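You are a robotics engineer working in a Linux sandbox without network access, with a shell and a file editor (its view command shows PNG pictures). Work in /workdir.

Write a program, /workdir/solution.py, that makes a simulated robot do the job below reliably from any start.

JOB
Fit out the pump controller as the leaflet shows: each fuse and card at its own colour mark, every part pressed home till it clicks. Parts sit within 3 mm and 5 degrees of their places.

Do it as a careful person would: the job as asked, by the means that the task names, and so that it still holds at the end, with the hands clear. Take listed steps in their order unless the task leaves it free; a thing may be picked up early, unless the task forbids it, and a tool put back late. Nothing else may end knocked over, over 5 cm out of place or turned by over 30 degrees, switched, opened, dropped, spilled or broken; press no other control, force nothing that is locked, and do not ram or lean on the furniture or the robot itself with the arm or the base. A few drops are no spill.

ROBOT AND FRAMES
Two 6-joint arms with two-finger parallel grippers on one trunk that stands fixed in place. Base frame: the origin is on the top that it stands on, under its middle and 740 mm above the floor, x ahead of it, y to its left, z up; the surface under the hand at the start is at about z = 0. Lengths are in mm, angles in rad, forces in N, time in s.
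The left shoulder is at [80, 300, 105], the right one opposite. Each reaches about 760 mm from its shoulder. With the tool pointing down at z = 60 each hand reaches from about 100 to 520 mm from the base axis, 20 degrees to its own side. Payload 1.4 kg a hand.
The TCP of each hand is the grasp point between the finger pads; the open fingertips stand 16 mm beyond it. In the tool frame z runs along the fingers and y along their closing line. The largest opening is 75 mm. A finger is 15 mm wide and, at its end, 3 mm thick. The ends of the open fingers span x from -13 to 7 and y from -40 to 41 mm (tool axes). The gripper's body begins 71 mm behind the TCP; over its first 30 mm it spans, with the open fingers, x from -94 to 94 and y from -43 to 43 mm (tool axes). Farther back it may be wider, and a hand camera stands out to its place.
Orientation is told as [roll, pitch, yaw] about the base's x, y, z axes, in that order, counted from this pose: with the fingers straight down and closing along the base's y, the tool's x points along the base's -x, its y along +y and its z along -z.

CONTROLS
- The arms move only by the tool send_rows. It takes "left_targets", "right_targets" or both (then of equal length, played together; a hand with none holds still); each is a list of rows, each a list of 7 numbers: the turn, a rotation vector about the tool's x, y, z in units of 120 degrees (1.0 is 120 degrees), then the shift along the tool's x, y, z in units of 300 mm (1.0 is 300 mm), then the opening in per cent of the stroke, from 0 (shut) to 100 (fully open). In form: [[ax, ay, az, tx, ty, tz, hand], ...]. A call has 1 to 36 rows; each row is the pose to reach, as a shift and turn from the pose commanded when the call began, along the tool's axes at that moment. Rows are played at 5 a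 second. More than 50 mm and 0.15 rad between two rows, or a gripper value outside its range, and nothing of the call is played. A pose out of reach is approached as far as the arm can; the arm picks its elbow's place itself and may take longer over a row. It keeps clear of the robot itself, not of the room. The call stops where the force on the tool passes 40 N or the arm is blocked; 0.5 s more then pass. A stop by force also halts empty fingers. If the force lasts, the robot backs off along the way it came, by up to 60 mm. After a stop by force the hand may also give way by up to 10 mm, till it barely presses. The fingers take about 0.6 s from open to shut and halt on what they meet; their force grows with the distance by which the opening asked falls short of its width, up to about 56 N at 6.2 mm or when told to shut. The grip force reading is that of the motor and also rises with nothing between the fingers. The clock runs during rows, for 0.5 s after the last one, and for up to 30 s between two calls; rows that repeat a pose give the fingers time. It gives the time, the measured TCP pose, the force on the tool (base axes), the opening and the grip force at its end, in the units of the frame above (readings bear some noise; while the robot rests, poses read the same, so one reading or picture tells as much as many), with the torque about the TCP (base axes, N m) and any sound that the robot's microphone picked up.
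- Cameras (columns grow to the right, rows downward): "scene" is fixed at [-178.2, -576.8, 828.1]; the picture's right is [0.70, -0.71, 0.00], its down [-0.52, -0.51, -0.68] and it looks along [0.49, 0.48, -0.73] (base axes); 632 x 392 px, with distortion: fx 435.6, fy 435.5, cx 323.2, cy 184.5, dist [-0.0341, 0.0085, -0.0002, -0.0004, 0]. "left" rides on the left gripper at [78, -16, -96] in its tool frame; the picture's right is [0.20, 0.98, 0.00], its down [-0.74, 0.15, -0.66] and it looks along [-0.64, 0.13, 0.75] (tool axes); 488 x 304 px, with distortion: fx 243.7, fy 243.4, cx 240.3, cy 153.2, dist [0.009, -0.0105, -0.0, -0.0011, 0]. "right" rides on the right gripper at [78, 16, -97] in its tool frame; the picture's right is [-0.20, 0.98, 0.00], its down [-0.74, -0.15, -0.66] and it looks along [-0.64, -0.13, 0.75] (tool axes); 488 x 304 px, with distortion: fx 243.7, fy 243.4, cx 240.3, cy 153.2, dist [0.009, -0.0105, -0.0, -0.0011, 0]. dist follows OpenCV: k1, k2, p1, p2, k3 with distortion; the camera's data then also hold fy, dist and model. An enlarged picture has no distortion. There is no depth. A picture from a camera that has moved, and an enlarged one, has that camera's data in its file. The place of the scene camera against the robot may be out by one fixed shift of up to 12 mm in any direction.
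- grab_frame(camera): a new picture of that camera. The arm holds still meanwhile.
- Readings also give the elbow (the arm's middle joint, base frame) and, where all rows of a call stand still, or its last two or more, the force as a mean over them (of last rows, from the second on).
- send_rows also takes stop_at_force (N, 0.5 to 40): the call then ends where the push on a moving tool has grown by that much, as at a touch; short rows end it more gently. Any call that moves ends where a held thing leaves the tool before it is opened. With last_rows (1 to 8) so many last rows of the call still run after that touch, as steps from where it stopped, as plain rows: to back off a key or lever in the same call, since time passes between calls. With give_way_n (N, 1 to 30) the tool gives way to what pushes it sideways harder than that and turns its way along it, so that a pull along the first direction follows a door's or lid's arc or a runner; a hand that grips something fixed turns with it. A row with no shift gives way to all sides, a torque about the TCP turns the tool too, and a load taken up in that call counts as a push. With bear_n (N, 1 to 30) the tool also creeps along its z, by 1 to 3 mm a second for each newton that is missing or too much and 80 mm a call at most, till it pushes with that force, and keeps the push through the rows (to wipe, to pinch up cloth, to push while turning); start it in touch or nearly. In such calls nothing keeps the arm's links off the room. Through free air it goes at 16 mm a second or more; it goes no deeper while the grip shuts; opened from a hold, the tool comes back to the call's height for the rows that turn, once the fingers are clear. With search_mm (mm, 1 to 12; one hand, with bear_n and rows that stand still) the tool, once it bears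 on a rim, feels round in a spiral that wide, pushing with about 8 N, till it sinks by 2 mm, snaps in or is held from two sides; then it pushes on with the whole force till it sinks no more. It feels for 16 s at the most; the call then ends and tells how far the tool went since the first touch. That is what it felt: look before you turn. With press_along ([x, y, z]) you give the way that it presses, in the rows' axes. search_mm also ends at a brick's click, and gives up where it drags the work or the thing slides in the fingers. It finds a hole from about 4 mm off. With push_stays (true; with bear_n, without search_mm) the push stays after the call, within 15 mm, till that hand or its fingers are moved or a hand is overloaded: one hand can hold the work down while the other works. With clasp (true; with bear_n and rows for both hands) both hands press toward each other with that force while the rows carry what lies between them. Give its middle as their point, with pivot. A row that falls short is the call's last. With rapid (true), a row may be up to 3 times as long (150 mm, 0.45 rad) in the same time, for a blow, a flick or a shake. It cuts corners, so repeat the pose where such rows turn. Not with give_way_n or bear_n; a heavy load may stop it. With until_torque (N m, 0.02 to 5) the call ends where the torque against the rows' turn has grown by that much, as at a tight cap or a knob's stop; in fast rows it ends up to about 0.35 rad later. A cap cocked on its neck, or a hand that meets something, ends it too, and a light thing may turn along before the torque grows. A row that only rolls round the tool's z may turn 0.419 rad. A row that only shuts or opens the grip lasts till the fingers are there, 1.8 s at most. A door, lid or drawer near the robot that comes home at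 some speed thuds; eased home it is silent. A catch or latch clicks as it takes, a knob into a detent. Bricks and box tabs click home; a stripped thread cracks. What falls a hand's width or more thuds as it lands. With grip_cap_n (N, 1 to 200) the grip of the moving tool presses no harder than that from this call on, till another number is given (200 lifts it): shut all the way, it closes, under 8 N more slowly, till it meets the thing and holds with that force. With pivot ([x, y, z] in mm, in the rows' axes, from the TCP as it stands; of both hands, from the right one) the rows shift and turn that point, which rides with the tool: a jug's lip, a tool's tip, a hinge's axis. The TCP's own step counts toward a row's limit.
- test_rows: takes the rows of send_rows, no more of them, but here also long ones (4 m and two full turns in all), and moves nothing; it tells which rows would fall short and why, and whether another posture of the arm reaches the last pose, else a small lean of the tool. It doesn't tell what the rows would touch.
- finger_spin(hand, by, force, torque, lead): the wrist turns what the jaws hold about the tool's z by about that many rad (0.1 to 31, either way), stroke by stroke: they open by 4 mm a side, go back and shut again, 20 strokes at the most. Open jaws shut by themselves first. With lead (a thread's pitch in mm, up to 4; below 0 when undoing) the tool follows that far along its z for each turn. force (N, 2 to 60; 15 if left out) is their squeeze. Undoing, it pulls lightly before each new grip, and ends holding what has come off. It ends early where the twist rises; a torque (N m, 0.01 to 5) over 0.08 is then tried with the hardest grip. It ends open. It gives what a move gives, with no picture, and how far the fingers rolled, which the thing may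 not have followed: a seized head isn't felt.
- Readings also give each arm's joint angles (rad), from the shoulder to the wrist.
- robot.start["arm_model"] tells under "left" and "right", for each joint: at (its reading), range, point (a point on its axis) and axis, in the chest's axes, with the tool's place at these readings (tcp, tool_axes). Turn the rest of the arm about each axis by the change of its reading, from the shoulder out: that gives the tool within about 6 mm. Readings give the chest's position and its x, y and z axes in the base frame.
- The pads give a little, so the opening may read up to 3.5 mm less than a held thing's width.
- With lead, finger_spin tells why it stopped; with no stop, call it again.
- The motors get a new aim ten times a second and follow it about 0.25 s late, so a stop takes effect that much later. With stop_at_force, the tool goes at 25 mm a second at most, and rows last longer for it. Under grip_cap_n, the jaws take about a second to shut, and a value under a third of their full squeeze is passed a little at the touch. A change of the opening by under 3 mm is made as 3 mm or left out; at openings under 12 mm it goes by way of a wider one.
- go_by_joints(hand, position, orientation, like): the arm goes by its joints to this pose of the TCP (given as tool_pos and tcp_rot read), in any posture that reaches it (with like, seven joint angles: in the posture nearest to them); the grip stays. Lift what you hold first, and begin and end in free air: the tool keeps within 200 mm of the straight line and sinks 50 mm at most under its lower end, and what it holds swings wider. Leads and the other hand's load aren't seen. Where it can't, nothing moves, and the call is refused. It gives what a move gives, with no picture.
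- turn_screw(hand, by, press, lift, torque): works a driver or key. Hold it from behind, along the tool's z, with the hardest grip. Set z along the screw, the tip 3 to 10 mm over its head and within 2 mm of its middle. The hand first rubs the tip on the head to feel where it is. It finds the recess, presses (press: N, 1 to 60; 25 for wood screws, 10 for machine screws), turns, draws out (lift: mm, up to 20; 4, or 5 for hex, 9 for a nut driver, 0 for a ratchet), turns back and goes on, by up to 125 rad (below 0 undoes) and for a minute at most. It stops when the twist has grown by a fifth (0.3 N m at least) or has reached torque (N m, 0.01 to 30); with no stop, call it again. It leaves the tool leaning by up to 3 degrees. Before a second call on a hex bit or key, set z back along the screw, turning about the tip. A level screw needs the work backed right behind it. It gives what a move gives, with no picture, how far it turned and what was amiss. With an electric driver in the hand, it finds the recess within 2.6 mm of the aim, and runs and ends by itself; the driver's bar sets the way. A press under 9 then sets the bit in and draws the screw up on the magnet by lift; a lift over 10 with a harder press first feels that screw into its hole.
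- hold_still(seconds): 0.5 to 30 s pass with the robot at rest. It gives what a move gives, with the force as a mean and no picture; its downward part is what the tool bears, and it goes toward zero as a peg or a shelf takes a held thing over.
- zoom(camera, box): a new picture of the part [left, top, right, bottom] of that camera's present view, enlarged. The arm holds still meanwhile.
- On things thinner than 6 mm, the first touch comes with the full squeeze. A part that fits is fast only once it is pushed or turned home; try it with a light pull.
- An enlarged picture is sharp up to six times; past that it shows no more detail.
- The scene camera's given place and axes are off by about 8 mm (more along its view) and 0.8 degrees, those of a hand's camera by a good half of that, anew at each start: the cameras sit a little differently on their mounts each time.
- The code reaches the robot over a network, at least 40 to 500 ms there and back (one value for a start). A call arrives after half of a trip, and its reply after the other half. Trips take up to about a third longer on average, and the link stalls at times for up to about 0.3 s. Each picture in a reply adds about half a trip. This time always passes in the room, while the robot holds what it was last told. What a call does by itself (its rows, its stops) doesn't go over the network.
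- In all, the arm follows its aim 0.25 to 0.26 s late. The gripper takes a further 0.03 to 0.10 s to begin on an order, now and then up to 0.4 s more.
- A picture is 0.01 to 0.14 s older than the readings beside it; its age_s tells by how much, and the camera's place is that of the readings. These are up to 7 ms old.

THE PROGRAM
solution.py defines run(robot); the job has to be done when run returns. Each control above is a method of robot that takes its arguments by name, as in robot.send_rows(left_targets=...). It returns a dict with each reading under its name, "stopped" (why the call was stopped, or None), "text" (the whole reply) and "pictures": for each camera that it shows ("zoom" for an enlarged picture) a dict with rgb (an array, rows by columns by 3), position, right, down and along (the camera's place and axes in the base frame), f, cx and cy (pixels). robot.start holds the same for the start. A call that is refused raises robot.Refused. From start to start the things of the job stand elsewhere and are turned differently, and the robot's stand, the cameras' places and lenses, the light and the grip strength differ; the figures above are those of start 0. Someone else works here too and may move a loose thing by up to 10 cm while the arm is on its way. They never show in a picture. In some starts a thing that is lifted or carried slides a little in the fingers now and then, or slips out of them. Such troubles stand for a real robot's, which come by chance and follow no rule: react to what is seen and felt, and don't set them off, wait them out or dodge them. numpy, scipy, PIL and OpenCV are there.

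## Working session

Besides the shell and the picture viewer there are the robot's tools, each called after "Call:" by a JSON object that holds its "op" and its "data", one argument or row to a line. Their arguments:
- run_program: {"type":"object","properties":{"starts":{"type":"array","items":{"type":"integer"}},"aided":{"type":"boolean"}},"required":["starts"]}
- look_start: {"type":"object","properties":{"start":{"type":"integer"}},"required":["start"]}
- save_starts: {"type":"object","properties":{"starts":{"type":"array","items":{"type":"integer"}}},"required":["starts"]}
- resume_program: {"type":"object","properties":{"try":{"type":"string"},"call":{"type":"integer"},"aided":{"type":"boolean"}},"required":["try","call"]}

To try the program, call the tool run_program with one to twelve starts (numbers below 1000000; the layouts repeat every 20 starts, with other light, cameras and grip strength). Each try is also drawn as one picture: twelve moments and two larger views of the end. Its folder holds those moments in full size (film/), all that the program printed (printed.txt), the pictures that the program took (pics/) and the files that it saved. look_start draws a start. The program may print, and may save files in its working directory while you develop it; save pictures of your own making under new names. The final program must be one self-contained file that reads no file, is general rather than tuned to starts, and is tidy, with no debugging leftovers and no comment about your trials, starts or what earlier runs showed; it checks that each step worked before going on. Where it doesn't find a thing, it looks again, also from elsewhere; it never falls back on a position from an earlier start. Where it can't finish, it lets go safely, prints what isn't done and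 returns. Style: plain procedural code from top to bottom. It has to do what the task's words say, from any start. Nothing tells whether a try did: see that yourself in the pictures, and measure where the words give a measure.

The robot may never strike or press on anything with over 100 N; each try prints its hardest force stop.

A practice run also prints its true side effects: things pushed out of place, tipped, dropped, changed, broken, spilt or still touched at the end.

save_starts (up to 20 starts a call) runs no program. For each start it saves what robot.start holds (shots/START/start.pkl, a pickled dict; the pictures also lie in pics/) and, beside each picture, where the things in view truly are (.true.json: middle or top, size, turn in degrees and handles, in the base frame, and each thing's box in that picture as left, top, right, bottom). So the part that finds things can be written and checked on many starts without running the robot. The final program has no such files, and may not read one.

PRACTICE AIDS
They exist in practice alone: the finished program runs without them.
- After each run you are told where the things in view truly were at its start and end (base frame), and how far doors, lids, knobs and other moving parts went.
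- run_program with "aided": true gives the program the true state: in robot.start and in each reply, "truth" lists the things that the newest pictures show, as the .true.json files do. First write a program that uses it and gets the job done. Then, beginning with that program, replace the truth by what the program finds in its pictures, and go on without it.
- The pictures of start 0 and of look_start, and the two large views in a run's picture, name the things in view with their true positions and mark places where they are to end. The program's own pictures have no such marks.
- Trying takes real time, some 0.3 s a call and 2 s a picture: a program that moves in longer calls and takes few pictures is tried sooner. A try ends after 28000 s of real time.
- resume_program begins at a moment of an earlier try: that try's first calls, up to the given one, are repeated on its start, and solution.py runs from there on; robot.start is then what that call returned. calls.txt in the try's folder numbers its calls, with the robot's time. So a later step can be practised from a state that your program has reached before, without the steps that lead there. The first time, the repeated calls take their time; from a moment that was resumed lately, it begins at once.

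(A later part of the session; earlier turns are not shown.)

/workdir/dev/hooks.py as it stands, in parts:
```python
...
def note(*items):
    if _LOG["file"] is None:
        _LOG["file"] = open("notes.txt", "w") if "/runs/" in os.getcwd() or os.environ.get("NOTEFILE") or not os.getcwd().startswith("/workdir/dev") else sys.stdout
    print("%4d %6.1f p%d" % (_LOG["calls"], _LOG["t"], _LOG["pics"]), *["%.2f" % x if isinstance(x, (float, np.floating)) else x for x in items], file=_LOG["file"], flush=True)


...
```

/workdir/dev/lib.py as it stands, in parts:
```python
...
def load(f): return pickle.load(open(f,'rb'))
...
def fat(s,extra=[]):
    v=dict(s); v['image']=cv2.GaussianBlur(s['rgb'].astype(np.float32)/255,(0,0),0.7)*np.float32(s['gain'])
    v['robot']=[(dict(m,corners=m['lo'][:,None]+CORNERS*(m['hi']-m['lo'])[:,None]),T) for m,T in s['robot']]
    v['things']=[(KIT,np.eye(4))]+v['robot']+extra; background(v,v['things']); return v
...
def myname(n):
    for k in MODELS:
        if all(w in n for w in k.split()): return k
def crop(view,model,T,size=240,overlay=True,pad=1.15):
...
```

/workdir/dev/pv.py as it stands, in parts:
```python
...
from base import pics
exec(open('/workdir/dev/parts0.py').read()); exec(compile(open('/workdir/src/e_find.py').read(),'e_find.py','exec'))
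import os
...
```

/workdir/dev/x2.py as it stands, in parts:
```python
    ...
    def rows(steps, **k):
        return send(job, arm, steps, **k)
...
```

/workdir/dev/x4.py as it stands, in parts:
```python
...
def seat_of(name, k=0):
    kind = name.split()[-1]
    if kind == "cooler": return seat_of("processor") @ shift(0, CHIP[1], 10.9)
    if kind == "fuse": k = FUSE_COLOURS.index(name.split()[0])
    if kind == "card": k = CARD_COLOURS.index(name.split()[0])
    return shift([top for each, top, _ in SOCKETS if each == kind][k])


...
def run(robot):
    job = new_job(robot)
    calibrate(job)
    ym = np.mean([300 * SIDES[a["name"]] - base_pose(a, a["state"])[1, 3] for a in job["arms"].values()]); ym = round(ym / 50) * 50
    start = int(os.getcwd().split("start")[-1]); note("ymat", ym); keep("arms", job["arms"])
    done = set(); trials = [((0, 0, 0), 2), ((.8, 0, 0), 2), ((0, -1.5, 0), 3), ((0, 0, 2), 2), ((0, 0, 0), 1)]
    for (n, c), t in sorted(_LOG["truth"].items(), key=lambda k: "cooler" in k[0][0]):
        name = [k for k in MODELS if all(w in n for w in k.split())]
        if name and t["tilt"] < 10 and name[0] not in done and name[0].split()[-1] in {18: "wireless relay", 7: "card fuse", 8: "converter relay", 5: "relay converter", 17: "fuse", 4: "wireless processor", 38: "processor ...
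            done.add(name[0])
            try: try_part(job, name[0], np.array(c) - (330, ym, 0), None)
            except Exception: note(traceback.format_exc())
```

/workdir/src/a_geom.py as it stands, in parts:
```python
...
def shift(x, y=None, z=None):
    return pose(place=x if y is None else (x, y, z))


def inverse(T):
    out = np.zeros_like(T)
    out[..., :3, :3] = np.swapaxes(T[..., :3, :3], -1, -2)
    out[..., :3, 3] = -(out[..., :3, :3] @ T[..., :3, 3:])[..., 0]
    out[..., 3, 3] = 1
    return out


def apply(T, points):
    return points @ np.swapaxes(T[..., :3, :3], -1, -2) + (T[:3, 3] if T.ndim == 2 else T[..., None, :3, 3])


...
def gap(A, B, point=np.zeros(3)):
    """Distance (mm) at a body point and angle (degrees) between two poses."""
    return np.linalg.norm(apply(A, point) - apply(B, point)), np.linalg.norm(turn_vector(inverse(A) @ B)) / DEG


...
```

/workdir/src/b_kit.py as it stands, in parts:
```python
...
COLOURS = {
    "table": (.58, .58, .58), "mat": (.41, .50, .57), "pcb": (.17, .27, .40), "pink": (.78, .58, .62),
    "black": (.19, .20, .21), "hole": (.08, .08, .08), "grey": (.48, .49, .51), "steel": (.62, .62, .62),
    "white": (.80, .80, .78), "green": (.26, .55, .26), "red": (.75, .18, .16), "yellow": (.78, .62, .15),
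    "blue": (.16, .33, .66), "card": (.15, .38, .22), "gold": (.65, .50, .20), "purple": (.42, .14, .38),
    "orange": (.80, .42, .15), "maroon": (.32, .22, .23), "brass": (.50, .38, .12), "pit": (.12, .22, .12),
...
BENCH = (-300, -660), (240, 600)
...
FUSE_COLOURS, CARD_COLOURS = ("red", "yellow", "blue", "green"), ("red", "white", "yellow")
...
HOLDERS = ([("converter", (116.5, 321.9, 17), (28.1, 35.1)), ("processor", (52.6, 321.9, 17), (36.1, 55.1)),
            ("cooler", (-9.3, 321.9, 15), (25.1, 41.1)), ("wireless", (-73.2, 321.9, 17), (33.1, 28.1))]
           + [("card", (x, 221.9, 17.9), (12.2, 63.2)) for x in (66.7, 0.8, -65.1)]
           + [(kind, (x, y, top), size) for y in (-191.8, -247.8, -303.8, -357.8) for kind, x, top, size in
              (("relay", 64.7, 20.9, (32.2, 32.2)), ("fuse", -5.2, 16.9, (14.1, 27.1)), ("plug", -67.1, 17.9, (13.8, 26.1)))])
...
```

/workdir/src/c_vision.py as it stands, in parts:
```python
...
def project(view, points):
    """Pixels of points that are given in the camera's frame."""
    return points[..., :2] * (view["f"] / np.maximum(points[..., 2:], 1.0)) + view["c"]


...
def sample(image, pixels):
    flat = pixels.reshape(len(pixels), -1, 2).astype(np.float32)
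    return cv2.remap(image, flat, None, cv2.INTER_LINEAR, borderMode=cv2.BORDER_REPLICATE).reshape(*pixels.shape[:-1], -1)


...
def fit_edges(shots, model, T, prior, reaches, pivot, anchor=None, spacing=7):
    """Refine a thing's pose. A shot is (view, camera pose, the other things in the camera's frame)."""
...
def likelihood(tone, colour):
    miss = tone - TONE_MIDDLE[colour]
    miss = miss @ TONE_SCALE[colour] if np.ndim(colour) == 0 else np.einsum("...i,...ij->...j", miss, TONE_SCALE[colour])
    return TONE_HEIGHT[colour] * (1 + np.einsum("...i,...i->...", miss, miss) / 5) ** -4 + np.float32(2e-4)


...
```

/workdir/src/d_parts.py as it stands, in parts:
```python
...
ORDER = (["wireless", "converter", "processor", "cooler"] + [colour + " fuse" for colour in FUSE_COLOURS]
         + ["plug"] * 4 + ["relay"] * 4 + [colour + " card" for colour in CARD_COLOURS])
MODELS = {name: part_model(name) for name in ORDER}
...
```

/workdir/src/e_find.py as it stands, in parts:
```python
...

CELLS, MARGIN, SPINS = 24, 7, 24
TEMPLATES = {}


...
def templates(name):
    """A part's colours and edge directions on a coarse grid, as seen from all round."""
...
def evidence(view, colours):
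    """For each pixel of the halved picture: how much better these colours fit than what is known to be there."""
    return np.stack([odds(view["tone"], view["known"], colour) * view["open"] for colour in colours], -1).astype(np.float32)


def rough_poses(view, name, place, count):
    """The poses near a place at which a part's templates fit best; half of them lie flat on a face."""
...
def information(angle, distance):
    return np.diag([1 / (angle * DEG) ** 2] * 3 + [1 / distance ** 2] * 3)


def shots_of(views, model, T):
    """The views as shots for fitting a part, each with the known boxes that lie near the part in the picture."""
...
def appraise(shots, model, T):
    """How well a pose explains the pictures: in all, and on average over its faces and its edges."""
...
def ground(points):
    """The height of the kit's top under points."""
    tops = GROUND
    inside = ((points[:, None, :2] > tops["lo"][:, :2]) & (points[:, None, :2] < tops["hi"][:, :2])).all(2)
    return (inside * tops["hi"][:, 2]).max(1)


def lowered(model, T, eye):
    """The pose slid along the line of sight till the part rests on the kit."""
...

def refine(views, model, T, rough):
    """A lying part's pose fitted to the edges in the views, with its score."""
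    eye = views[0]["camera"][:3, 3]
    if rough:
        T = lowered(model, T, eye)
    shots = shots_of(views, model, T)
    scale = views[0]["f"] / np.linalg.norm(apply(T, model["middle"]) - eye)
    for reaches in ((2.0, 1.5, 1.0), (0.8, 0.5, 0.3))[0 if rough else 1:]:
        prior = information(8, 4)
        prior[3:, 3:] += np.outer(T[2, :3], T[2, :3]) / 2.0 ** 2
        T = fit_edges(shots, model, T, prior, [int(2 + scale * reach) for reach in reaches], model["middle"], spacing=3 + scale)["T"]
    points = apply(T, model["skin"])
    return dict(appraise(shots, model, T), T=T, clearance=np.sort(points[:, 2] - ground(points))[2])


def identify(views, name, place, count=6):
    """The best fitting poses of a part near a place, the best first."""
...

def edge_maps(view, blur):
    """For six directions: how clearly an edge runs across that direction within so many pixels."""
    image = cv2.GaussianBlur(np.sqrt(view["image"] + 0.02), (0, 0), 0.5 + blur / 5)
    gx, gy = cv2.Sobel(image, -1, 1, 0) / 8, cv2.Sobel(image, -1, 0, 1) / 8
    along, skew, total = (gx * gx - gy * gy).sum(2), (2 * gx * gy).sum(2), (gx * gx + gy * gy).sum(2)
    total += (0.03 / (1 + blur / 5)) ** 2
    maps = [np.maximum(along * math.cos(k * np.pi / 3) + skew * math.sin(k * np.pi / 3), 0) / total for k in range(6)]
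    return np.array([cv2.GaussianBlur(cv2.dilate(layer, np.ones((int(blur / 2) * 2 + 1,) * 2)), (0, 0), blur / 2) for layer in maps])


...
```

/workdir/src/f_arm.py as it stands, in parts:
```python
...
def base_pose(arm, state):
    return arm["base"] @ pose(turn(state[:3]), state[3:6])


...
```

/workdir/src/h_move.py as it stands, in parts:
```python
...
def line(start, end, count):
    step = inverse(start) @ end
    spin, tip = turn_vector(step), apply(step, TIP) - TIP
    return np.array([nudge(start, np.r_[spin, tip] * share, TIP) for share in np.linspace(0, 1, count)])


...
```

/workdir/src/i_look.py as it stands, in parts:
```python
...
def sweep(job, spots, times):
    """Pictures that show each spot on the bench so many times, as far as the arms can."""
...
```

View /workdir/dev/o.png

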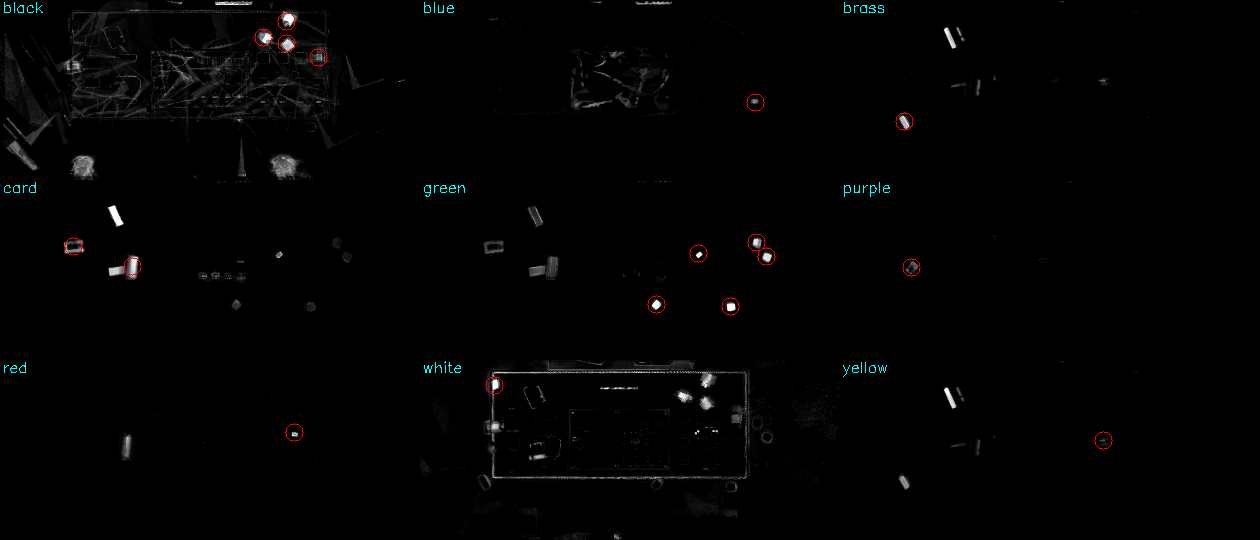

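```bash
cd /workdir; cat > src/k_survey.py <<'E'
# ---------------------------------------------------------------- finding where the parts lie

MAP_CELL = 3.0
MAP_POINTS = np.stack(np.meshgrid(*map(np.arange, *BENCH, [MAP_CELL] * 2), [13.0], indexing="ij"), -1)[:, :, 0]
TELLING = {"wireless": ["purple"], "converter": ["white", "metal"], "processor": ["card"], "cooler": ["brass"], "plug": ["green"], "relay": ["black"],
           **{colour + " fuse": [colour] for colour in FUSE_COLOURS}, **{colour + " card": ["card"] for colour in CARD_COLOURS}}


def sharpness(view, points):
    """Pixels per mm at points on the bench; 0 where the view does not show them."""
    local = apply(inverse(view["camera"]), points)
    distance = np.linalg.norm(local, axis=-1)
    shown = cv2.remap(view["open"], np.float32(project(view, local) / 2 - 0.25).reshape(len(points), -1, 2), None, cv2.INTER_NEAREST)
    return shown.reshape(distance.shape) * (local[..., 2] > 40) * view["f"] / distance * (view["camera"][2, 3] / distance)


def colour_maps(views, colours):
    """Maps of the bench: for each colour, how well it fits what the known things do not explain."""
    total, weight = 0, 0.1
    for view in views:
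        worth = np.minimum(sharpness(view, MAP_POINTS), 1.5)[..., None] ** 3
        votes = np.maximum(evidence(view, [list(COLOURS).index(colour) for colour in colours]), 0)
        pixels = project(view, apply(inverse(view["camera"]), MAP_POINTS)) / 2 - 0.25
        total, weight = total + worth * np.dstack([sample(layer, pixels) for layer in cv2.split(votes)]), weight + worth
    return dict(zip(colours, np.moveaxis(total / weight, -1, 0)))


def likely_places(job, maps, name, count):
    size = np.sort(MODELS[name]["size"])[1]
    heat = cv2.GaussianBlur(np.max([maps[colour] for colour in TELLING[name]], 0), (0, 0), size / 4 / MAP_CELL)
    for arm in job["arms"].values():
        heat[np.linalg.norm(MAP_POINTS - base_pose(arm, arm["state"])[:3, 3], axis=2) < 75] = 0
    places = []
    while len(places) < count and heat.max() > 0.08:
        places.append(MAP_POINTS.reshape(-1, 3)[heat.argmax()])
        heat[np.linalg.norm(MAP_POINTS - places[-1], axis=2) < size * 0.8 + 4] = 0
    return places


def best_views(views, place, count):
    """The views that show a place best, and the sum of their squared scales there."""
    round_it = place + 14 * np.r_[np.eye(3)[:2], -np.eye(3)[:2]]
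    worth = np.array([sharpness(view, round_it).mean() for view in views])
    chosen = [i for i in np.argsort(-worth)[:count] if worth[i] > 0.6 * worth.max()]
    return [views[i] for i in chosen], sum((views[i]["f"] / np.linalg.norm(views[i]["camera"][:3, 3] - place)) ** 2 for i in chosen)


def explain(view, model, T):
    """Count a part among the known things of a view."""
    local = inverse(view["camera"]) @ T
    flat = project(view, apply(local, model["skin"])) / 2 - 0.25
    if apply(local, model["middle"])[2] > 40:
        mask = np.zeros(view["known"].shape, np.uint8)
        cv2.fillConvexPoly(mask, cv2.convexHull(np.int32(flat + 0.5)), 1)
        tone = view["tone"][mask > 0]
        view["known"][mask > 0] = np.max([view["known"][mask > 0]] + [likelihood(tone, colour) for colour in np.unique(model["colour"])], 0)
        view["things"] = view["things"] + [(model, T)]


def spot_parts(job, views):
    """Give the parts without a place the best places that the views show; the plainest go first."""
    missing = [part for part in job["parts"] if part["T"] is None]
    names = [part["name"] for part in missing]
    maps = colour_maps(views, sorted({colour for name in names for colour in TELLING[name]}))
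    guesses = [dict(name=name, place=place, worth=np.inf, stale=True) for name in dict.fromkeys(names)
               for place in likely_places(job, maps, name, sum(TELLING[other] == TELLING[name] for other in names) + 4)]
    while guesses:
        guess = max(guesses, key=lambda each: each["worth"])
        model = MODELS[guess["name"]]
        if guess["stale"]:
            shown, scale = best_views(views, guess["place"], 3)
            guess.update(identify(shown, guess["name"], guess["place"], 4)[0] if shown else dict(score=0), stale=False)
            guess["worth"] = guess["score"] / max(scale, 0.1)
            continue
        if guess["worth"] < 30:
            break
        note("spotted", guess["name"], apply(guess["T"], model["middle"]), guess["T"][2, :3], guess["worth"], guess["colour"], guess["support"])
        next(part for part in missing if part["name"] == guess["name"] and part["T"] is None)["T"] = guess["T"]
        for view in views:
            explain(view, model, guess["T"])
        wanted = [part["name"] for part in missing if part["T"] is None]
        guesses = [each for each in guesses if each is not guess and each["name"] in wanted]
        for each in guesses:
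            reach = np.linalg.norm(model["size"]) + np.linalg.norm(MODELS[each["name"]]["size"])
            each["stale"] |= np.linalg.norm(each["place"] - guess["place"]) < reach / 2
E
cd dev; cat > ts.py <<'E'
from lib import *
run=sys.argv[1]; n=int(run.split('start')[1])%20
V=[fat(s) for s in load(f'../runs/{run}/sweep.pk')]
job=dict(arms=load(f'../runs/{run}/arms.pk'),parts=[dict(name=name, model=MODELS[name], T=None) for name in ORDER])
[templates(k) for k in MODELS]
t=time.time(); spot_parts(job,V); print('cpu',time.time()-t)
tr=load('truth4.pk').get(n,[]); ims=[]
for p in job['parts']:
    if p['T'] is None: print('MISSING',p['name']); continue
    c=apply(p['T'],p['model']['middle']); d=[(np.linalg.norm(P-c),tl) for nm,P,tl,_ in tr if nm==p['name']]
    if d and (min(d)[0]>3 or abs(min(d)[1]-np.degrees(np.arccos(p['T'][2,2])))>15): print(p['name'],c,min(d),np.degrees(np.arccos(p['T'][2,2])))
    v=best_views(V,c,1)[0][0]; ims.append(crop(v,p['model'],p['T'],160,pad=1.3))
while len(ims)%7: ims.append(ims[0]*0)
cv2.imwrite(f'o{n}.png',np.vstack([np.hstack(ims[i:i+7]) for i in range(0,len(ims),7)])[...,::-1])
E
python ts.py 010_start12; python ts.py 010_start2
```

```text
   0    0.0 p0 spotted red card [-21.78 201.    23.34] [ 0.97 -0.07  0.22] 13293.72 2.48 0.59
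   0    0.0 p0 spotted yellow card [130.41 253.24  11.86] [0.99 0.   0.15] 12171.81 2.61 0.71
   0    0.0 p0 spotted relay [ 172.74 -263.29   19.83] [ 0.01 -1.   -0.02] 6405.82 2.72 0.63
   0    0.0 p0 spotted relay [ 125.29 -193.68   20.42] [ 0.01 -1.   -0.01] 6259.73 2.53 0.62
   0    0.0 p0 spotted relay [ 105.93 -263.07   20.33] [-0. -1. -0.] 5258.29 2.31 0.58
   0    0.0 p0 spotted white card [-30.76 223.79  13.3 ] [ 0.99 -0.05  0.11] 4710.74 1.99 0.60
   0    0.0 p0 spotted processor [ 36.27 377.07  18.12] [0.03 0.11 0.99] 4136.44 1.59 0.52
   0    0.0 p0 spotted cooler [-127.9   403.94   10.1 ] [-1.    0.01  0.03] 3009.85 1.68 0.62
   0    0.0 p0 spotted red fuse [  19.37 -286.31   10.4 ] [-0.98  0.07 -0.18] 2076.73 2.27 0.73
   0    0.0 p0 spotted plug [-143.08 -334.79    8.15] [ 1.    0.   -0.04] 2062.23 2.78 0.36
   0    0.0 p0 spotted green fuse [  17.15 -236.31    9.67] [-1.   -0.02 -0.06] 1934.91 2.64 0.64
   0    0.0 p0 spotted converter [162.52 375.83  19.05] [-0.13 -0.13 -0.98] 1862.07 1.44 0.42
   0    0.0 p0 spotted plug [-137.2  -110.97    7.23] [0.76 0.01 0.64] 1830.29 2.89 0.49
   0    0.0 p0 spotted relay [  63.51 -357.2    38.81] [ 0.23 -0.05 -0.97] 1711.93 1.57 0.52
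   0    0.0 p0 spotted wireless [-26.21 382.02  16.04] [0.01 0.04 1.  ] 1350.17 0.95 0.58
   0    0.0 p0 spotted plug [   7.26 -442.59    7.85] [ 1.    0.01 -0.1 ] 1178.42 2.72 0.34
   0    0.0 p0 spotted plug [  54.76 -408.34   13.59] [0.   0.15 0.99] 433.11 1.88 0.33
   0    0.0 p0 spotted blue fuse [ 227.7  -122.42    7.28] [ 0.75 -0.07 -0.66] 333.92 0.72 0.36
   0    0.0 p0 spotted yellow fuse [112.37 262.15  18.06] [-0.25 -0.04  0.97] 298.43 -0.01 0.84
cpu 35.88505411148071
converter [162.52 375.83  19.05] (np.float64(1.4334420186197439), 0) 169.29641082808604
yellow fuse [112.37 262.15  18.06] (np.float64(469.0729101813548), 0) 14.763648981652839
blue fuse [ 227.7  -122.42    7.28] (np.float64(413.9714328584817), 90) 131.36615634392564
plug [  54.76 -408.34   13.59] (np.float64(8.900884623282202), 90) 8.589888696187526
relay [  63.51 -357.2    38.81] (np.float64(9.955996441475657), 0) 166.29663576631665
   0    0.0 p0 spotted processor [111.23 297.85  19.56] [0.   0.02 1.  ] 7330.27 1.68 0.56
   0    0.0 p0 spotted relay [ 159.15 -280.79   19.52] [-0.01 -1.   -0.01] 6545.29 2.54 0.58
   0    0.0 p0 spotted cooler [-217.34  308.51    9.67] [0.01 0.03 1.  ] 6482.56 2.24 0.54
   0    0.0 p0 spotted relay [ 114.52 -225.33   19.53] [-0.   -1.   -0.02] 6327.07 2.74 0.69
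   0    0.0 p0 spotted relay [160.24 -13.58  19.95] [ 0.01 -1.   -0.03] 5082.13 2.52 0.63
   0    0.0 p0 spotted converter [184.48 251.13  17.72] [ 0.   -0.01  1.  ] 4193.01 1.79 0.67
   0    0.0 p0 spotted relay [ 112.51 -294.69   19.28] [-0.01 -1.   -0.02] 4028.47 2.34 0.59
   0    0.0 p0 spotted white card [-123.97  181.35   18.47] [ 0.93 -0.06  0.37] 3481.36 1.84 0.66
   0    0.0 p0 spotted yellow card [ 66.84 222.18  31.44] [-0.01  0.01  1.  ] 3272.65 2.31 0.61
   0    0.0 p0 spotted wireless [-110.34  365.04   16.79] [-0.02 -0.01  1.  ] 3002.06 1.53 0.51
   0    0.0 p0 spotted yellow fuse [  24.44 -213.93   10.31] [-1.    0.01 -0.01] 2217.69 2.50 0.69
   0    0.0 p0 spotted plug [  47.5  -410.96    7.36] [ 1.    0.02 -0.03] 1672.15 2.78 0.34
   0    0.0 p0 spotted green fuse [  21.92 -255.5    10.22] [-0.99 -0.02 -0.12] 1298.20 2.46 0.62
   0    0.0 p0 spotted plug [-149.33 -346.58    8.26] [ 0.97 -0.08 -0.23] 1040.65 2.28 0.34
   0    0.0 p0 spotted plug [ -95.51 -233.13   18.1 ] [-0.07  0.01 -1.  ] 899.70 2.44 0.34
   0    0.0 p0 spotted plug [-160.95 -208.43   12.09] [ 0.14 -0.13 -0.98] 865.78 2.20 0.17
   0    0.0 p0 spotted red fuse [ -27.26 -299.92   10.22] [ 0.97 -0.16  0.19] 845.61 1.60 0.70
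   0    0.0 p0 spotted red card [-122.82  178.86   19.86] [ 0.95  0.19 -0.24] 585.43 -0.22 0.52
   0    0.0 p0 spotted blue fuse [228.48  62.76   9.64] [-0.68 -0.48 -0.55] 320.71 1.21 0.30
cpu 31.457295894622803
blue fuse [228.48  62.76   9.64] (np.float64(465.1584249877644), 90) 123.62027517558762
plug [-149.33 -346.58    8.26] (np.float64(3.1618076108035797), 90) 103.20724046658285
plug [ -95.51 -233.13   18.1 ] (np.float64(5.473005778089189), 90) 175.74394138889141
plug [-160.95 -208.43   12.09] (np.float64(6.088706555157852), 90) 169.2323973055081
```

```bash
cd /workdir/dev; python -c "
import cv2,numpy as np
cv2.imwrite('o.png',np.vstack([cv2.imread('o12.png'),cv2.imread('o2.png')]))"
```

```text
(no output)
```

View /workdir/dev/o.png

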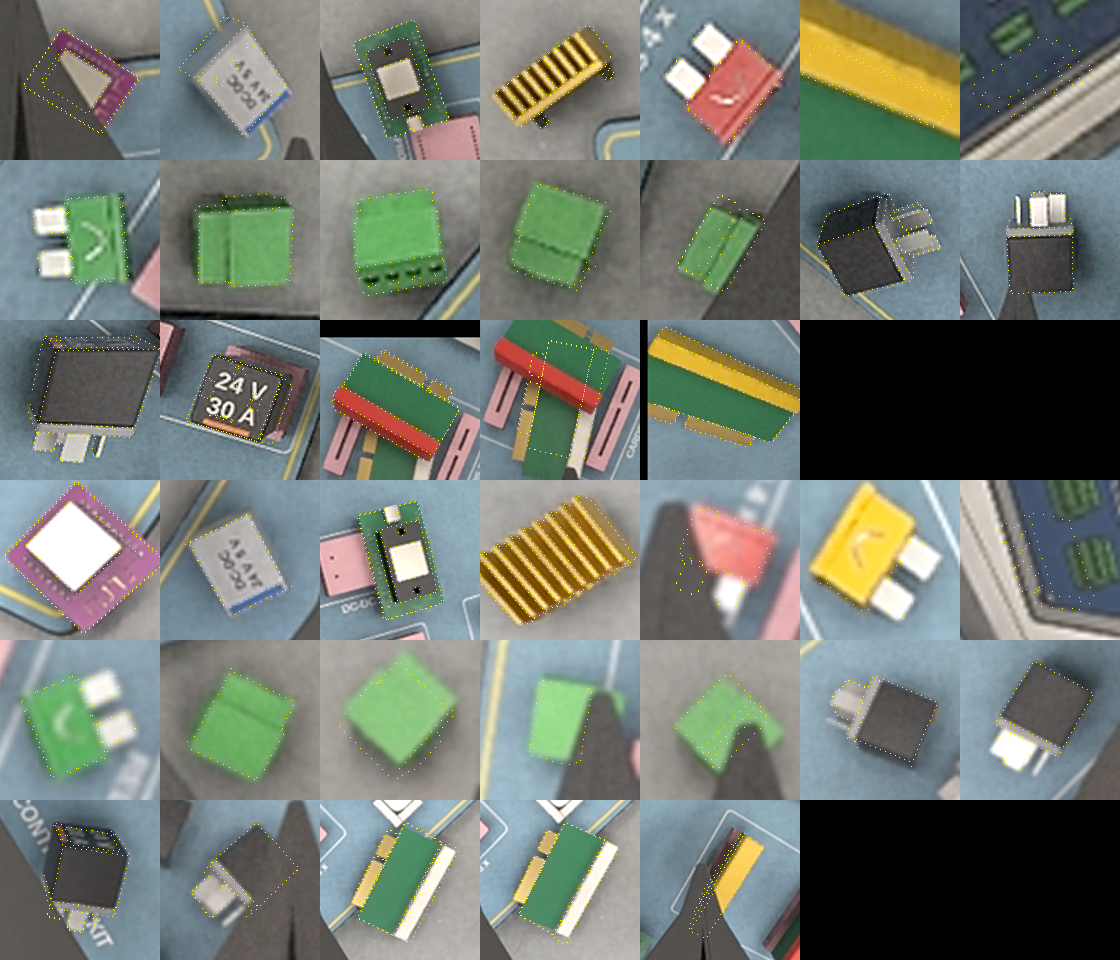

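```bash
cd /workdir/dev; cat > t.py <<'E'
from lib import *
import json,collections
G=load('groups.pkl'); print(type(G),len(G)); g=G[0] if isinstance(G,list) else list(G.items())[0]
print([ (type(x), len(x) if hasattr(x,'__len__') else x) for x in g] if not isinstance(g,dict) else {k:type(v) for k,v in g.items()})
st=collections.defaultdict(list)
for n in range(20):
    seen={}
    for f in glob.glob(f'../shots/{n}/pics/*.true.json'):
        J=json.load(open(f)); J=J if isinstance(J,list) else J.get('things',J.get('truth',[]))
        for t in J:
            nm=myname(t['name'])
            if nm: seen[nm,tuple(t['centre'])]=t
    for (nm,c),t in seen.items(): st[nm.split()[-1]].append((t['tilt'],round(c[2])))
for k,v in st.items(): print(k,sorted(collections.Counter(v).items()))
E
python t.py
```

```text
<class 'list'> 33
{'s': <class 'int'>, 'name': <class 'str'>, 'P': <class 'numpy.ndarray'>, 'T': <class 'numpy.ndarray'>, 'vs': <class 'list'>, 'sup': <class 'numpy.float64'>, 'col': <class 'numpy.float64'>}
converter [((0, 18), 15), ((5, 19), 1), ((8, 19), 1), ((90, 13), 1), ((90, 21), 1), ((180, 10), 1)]
wireless [((0, 8), 6), ((0, 16), 8), ((2, 9), 1), ((25, 11), 2)]
processor [((0, 17), 15), ((0, 20), 1), ((3, 18), 2), ((17, 13), 1), ((19, 16), 1)]
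cooler [((0, 11), 5), ((0, 19), 5), ((0, 20), 1), ((14, 15), 1), ((15, 14), 1), ((25, 14), 1), ((30, 9), 2), ((90, 11), 2), ((90, 19), 1)]
fuse [((0, 20), 7), ((60, 6), 1), ((90, 3), 10), ((90, 11), 57), ((111, 6), 1)]
plug [((39, 9), 1), ((50, 8), 2), ((59, 11), 1), ((62, 12), 1), ((90, 7), 47), ((90, 15), 19), ((96, 8), 1), ((99, 17), 1), ((110, 14), 1), ((180, 12), 1)]
relay [((0, 29), 17), ((90, 21), 61), ((91, 21), 1), ((97, 23), 1)]
card [((0, 32), 4), ((68, 18), 1), ((76, 22), 1), ((81, 4), 1), ((81, 12), 5), ((92, 19), 1)]
```

```bash
cd /workdir; python - <<'E'
p='src/e_find.py'; s=open(p).read()
old=s[s.index('def refine('):s.index('def edge_maps')]
new='''def refine(views, model, T, reaches=(0.8, 0.5, 0.3)):
    """A lying part's pose fitted to the edges that the views show within so many mm, with its worth in square mm."""
    shots = shots_of(views, model, T)
    scales = np.array([view["f"] / np.linalg.norm(apply(T, model["middle"]) - view["camera"][:3, 3]) for view in views])
    for stage in np.array_split(reaches, len(reaches) // 3):
        prior = information(8, 4)
        prior[3:, 3:] += np.outer(T[2, :3], T[2, :3]) / 2.0 ** 2
        fit = fit_edges(shots, model, T, prior, np.int32(2 + scales[0] * stage), model["middle"], spacing=3 + scales[0])
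        T = fit["T"]
    fit.update(appraise(shots, model, T))
    return dict(fit, worth=fit["score"] / np.sum(scales ** 2) * plausibility(model, T))


def plausibility(model, T):
    """Parts mostly rest flat on the kit or stand in their holders, and seldom lie on their heads."""
    if any(kind == model["kind"] and max(np.divide(gap(T, shift(top)), (2.5, 5))) < 1 for kind, top, _ in HOLDERS):
        return 1.1
    points = apply(T, model["skin"])
    clearance = np.sort(points[:, 2] - ground(points))[2]
    return 1 - 0.12 * (T[2, 2] < -0.7) - 0.05 * (np.abs(T[2, :3]).max() < 0.94) - np.clip(0.03 * (abs(clearance) - 2), 0, 0.12)


def ranked(model, fits):
    """The fits that differ from one another, the best first."""
    kept = []
    for fit in sorted(fits, key=lambda each: -each["worth"]):
        if all(gap(fit["T"] @ twin, other["T"])[1] > 20 for other in kept for twin in model["twins"]):
            kept.append(fit)
    return kept


def identify(views, name, place, count=6):
    """The best fitting poses of a part near a place, the best first."""
    model, eye = MODELS[name], views[0]["camera"][:3, 3]
    fits = [refine(views, model, lowered(model, T, eye), COARSE) for _, T in rough_poses(views[0], name, place, count)]
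    fits += [refine(views, model, shift(top)) for kind, top, _ in HOLDERS if kind == model["kind"] and np.linalg.norm((place - top)[:2]) < 25]
    return ranked(model, fits)


def weigh(views, name, place, known):
    """A part's possible poses in the light of the newest view and of those before it, the best first."""
    model = MODELS[name]

    def judge(T):
        joint = refine(views[::-1], model, T, COARSE if len(views) > 1 else COARSE[3:])
        alone = [refine([view], model, joint["T"]) for view in views]
        means = {key: np.mean([fit[key] for fit in alone]) for key in ("worth", "colour", "support")}
        return dict(joint, **means, newest=alone[-1])

    fits = ranked(model, [judge(T) for T in known + [fit["T"] for fit in identify(views[-1:], name, place)[:4]]])
    return ranked(model, fits + [judge(fits[0]["T"] @ twist) for twist in model["mistakes"]])


'''
s=s.replace(old,new).replace('CELLS, MARGIN, SPINS = 24, 7, 24\n','CELLS, MARGIN, SPINS = 24, 7, 24\nCOARSE = 2.0, 1.5, 1.0, 0.8, 0.5, 0.3\n')
open(p,'w').write(s)
E
cd dev; cat > tw.py <<'E'
from lib import *
G=load('groups.pkl'); rows=[]
kinds=sys.argv[1].split(',')
for n in (2,4,8,12):
    Cl=load(f'../runs/010_start{n}/close.pk'); groups={}
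    for nm,P,v in Cl: groups.setdefault((myname(nm),tuple(P)),[]).append(v)
    for (nm,P),vs in groups.items():
        if nm.split()[-1] not in kinds: continue
        P=np.array(P); model=MODELS[nm]; lab=[g['T'] for g in G if g['s']==n and g['name']==nm and np.linalg.norm(g['P']-P)<5]
        V=[]; known=[]; line=[]; t=time.time()
        for v in vs:
            V.append(fat(v)); F=weigh(V,nm,P+(2,-2,0),known); known=[f['T'] for f in F[:4]]
            a=min(gap(F[0]['T']@tw,lab[0])[1] for tw in model['twins']) if lab else -1
            line.append('%3.0f w%4.0f m%.2f c%.1f s%.2f'%(a,F[0]['worth'],F[1]['worth']/F[0]['worth'],F[0]['colour'],F[0]['support']))
        print(n,nm[:9].ljust(9),' | '.join(line),F[0]['T'][2,:3],'%.1fs'%(time.time()-t),flush=True)
        rows.append(np.hstack([crop(v,model,refine([v],model,F[0]['T'])['T'],150) for v in V]+[np.zeros((150,150*(4-len(V)),3),np.uint8)]))
if len(rows)%2: rows.append(rows[0]*0)
cv2.imwrite('o.png',np.hstack([np.vstack(rows[0::2]),np.vstack(rows[1::2])])[...,::-1])
E
python tw.py plug,relay,converter,wireless,processor,cooler,card
```

```text
2 wireless    2 w2877 m0.72 c2.1 s0.57 |   2 w2342 m0.76 c1.7 s0.57 |   2 w2456 m0.75 c1.7 s0.57 |   2 w2510 m0.74 c1.7 s0.57 [0. 0. 1.] 5.0s
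2 cooler      2 w3345 m0.74 c1.7 s0.63 |   1 w3808 m0.56 c1.8 s0.67 |   1 w3915 m0.67 c2.0 s0.63 |   0 w4252 m0.55 c2.2 s0.63 [-0.01  0.01  1.  ] 5.7s
2 processor   3 w6003 m0.77 c2.2 s0.58 |   3 w5487 m0.73 c2.3 s0.56 |   2 w5549 m0.75 c2.3 s0.56 |   3 w5510 m0.76 c2.3 s0.57 [-0.    0.01  1.  ] 6.7s
2 converter 172 w3892 m0.79 c2.5 s0.64 | 171 w2742 m0.78 c1.6 s0.61 | 172 w2700 m0.78 c1.7 s0.57 | 172 w2488 m0.77 c1.6 s0.53 [-0.   -0.01  1.  ] 4.1s
2 relay       2 w3591 m0.96 c2.4 s0.63 |   1 w4049 m0.90 c2.6 s0.63 |   1 w4094 m0.94 c2.6 s0.58 [-0.01 -1.   -0.03] 3.7s
2 plug        2 w1860 m0.90 c2.7 s0.57 |   0 w2083 m0.82 c2.8 s0.59 |   0 w2170 m0.79 c2.9 s0.59 [1. 0. 0.] 2.8s
2 relay       3 w4227 m0.89 c2.8 s0.68 |   0 w4551 m0.93 c2.8 s0.66 |   1 w4422 m0.93 c2.7 s0.59 [-0.   -1.   -0.04] 3.3s
2 plug        2 w1832 m0.92 c2.8 s0.43 |   0 w2008 m0.89 c2.9 s0.52 |   0 w2068 m0.84 c2.9 s0.52 [ 1. -0.  0.] 2.5s
4 converter   7 w3729 m0.82 c2.5 s0.56 |   3 w2717 m0.75 c1.6 s0.56 |   1 w2687 m0.74 c1.6 s0.58 |   1 w2838 m0.77 c1.8 s0.57 [-0.    0.02  1.  ] 4.2s
4 cooler      9 w3652 m0.93 c2.5 s0.49 |   1 w4545 m0.61 c2.6 s0.59 |   1 w4939 m0.57 c2.7 s0.64 |   0 w4557 m0.60 c2.4 s0.60 [-0.01  0.    1.  ] 5.8s
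4 wireless    3 w2627 m0.70 c1.9 s0.52 |   3 w2547 m0.75 c2.0 s0.55 |   3 w2446 m0.76 c1.9 s0.54 |   3 w2446 m0.77 c1.9 s0.53 [-0.  0.  1.] 5.1s
4 processor  17 w6942 m0.74 c2.4 s0.52 |   0 w6985 m0.76 c2.4 s0.56 |   0 w6683 m0.79 c2.5 s0.57 |   1 w6837 m0.79 c2.5 s0.59 [-0.  0.  1.] 6.9s
4 plug        1 w1794 m0.93 c2.8 s0.40 |   0 w1949 m0.85 c2.9 s0.48 [ 1.   -0.01 -0.  ] 1.4s
4 relay       3 w3995 m0.93 c2.6 s0.75 |   1 w4115 m0.96 c2.4 s0.64 |   1 w4310 m0.96 c2.5 s0.65 [ 0.01 -1.   -0.03] 3.5s
4 relay       1 w4281 m0.90 c2.7 s0.75 |   1 w4278 m0.94 c2.7 s0.72 |   0 w4136 m0.94 c2.6 s0.68 [-0.01 -1.   -0.  ] 3.4s
4 plug       10 w1635 m0.89 c2.2 s0.49 |   1 w1838 m0.86 c2.7 s0.51 |   0 w1862 m0.83 c2.7 s0.52 [1.   0.   0.01] 2.4s
8 wireless    2 w2517 m0.77 c1.7 s0.61 |   1 w2159 m0.70 c1.5 s0.59 |   1 w2223 m0.72 c1.4 s0.60 |   1 w1686 m0.72 c1.2 s0.62 [-0.   -0.42  0.91] 5.1s
8 cooler      1 w3695 m0.64 c2.1 s0.62 |   0 w4198 m0.45 c2.0 s0.71 |   0 w4257 m0.46 c1.9 s0.67 |   0 w4277 m0.42 c2.1 s0.65 [ 0.   -0.01  1.  ] 6.8s
8 converter  15 w4259 m0.82 c2.5 s0.72 |  17 w3086 m0.81 c2.1 s0.56 |  16 w3067 m0.76 c2.1 s0.58 |  15 w2924 m0.75 c2.0 s0.58 [-0.01  0.02  1.  ] 4.4s
8 processor   2 w5543 m0.77 c1.9 s0.50 |   1 w5735 m0.83 c2.2 s0.53 |   2 w6047 m0.82 c2.2 s0.56 |   1 w6237 m0.80 c2.2 s0.58 [-0.    0.01  1.  ] 7.0s
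8 relay       1 w4527 m0.91 c2.8 s0.77 |   0 w4555 m0.94 c2.8 s0.70 |   1 w4653 m0.92 c2.8 s0.71 [ 0.01 -1.   -0.  ] 3.4s
8 plug        7 w1822 m0.94 c2.6 s0.45 |   1 w1946 m0.84 c2.6 s0.51 |   0 w2012 m0.81 c2.7 s0.55 [1. 0. 0.] 2.8s
8 relay       1 w4237 m0.89 c2.6 s0.77 |   1 w4649 m0.94 c2.7 s0.71 |   1 w4692 m0.92 c2.7 s0.71 [ 0.01 -1.   -0.  ] 3.4s
8 plug        8 w1756 m0.88 c2.5 s0.42 |   0 w1771 m0.81 c2.4 s0.47 [1. 0. 0.] 1.5s
12 cooler      1 w2813 m0.69 c1.7 s0.69 |   1 w4230 m0.70 c2.2 s0.68 |   0 w3983 m0.62 c2.3 s0.65 |   0 w2986 m0.62 c1.8 s0.48 [-1.   -0.   -0.04] 5.6s
12 wireless    1 w3084 m0.75 c2.1 s0.65 |   2 w2379 m0.73 c1.5 s0.60 |   1 w2552 m0.72 c1.7 s0.60 |   1 w2458 m0.73 c1.6 s0.59 [0. 0. 1.] 5.1s
12 processor   1 w5832 m0.79 c1.8 s0.55 |   1 w6472 m0.79 c2.1 s0.59 |   1 w6122 m0.80 c2.1 s0.58 [0.   0.07 1.  ] 4.2s
12 converter  16 w4139 m0.81 c2.6 s0.65 |  16 w3176 m0.78 c2.1 s0.59 |  15 w3271 m0.79 c2.3 s0.57 [-0.01  0.    1.  ] 2.6s
12 red card    0 w10310 m0.98 c2.8 s0.61 |   1 w10045 m0.98 c2.8 s0.64 |   1 w9077 m0.98 c2.8 s0.63 |   1 w8571 m0.98 c2.5 s0.62 [ 0.97 -0.05  0.23] 4.9s
12 plug        1 w1719 m0.90 c2.9 s0.45 |   1 w1859 m0.90 c2.9 s0.53 |   1 w1240 m0.91 c1.9 s0.35 [0.77 0.   0.64] 2.4s
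12 relay       1 w4063 m0.94 c2.7 s0.75 |   1 w4558 m0.93 c2.7 s0.71 |   1 w4480 m0.97 c2.7 s0.64 [ 0.   -1.   -0.01] 3.3s
12 relay       2 w3643 m0.92 c2.2 s0.76 |   3 w4285 m0.92 c2.4 s0.70 |   5 w4400 m0.95 c2.6 s0.64 [-0.01 -0.99 -0.11] 3.3s
12 plug      179 w1518 m0.99 c2.5 s0.25 |   1 w2135 m0.86 c2.9 s0.50 |   0 w2191 m0.84 c2.9 s0.53 [ 1.   -0.    0.02] 2.3s
```

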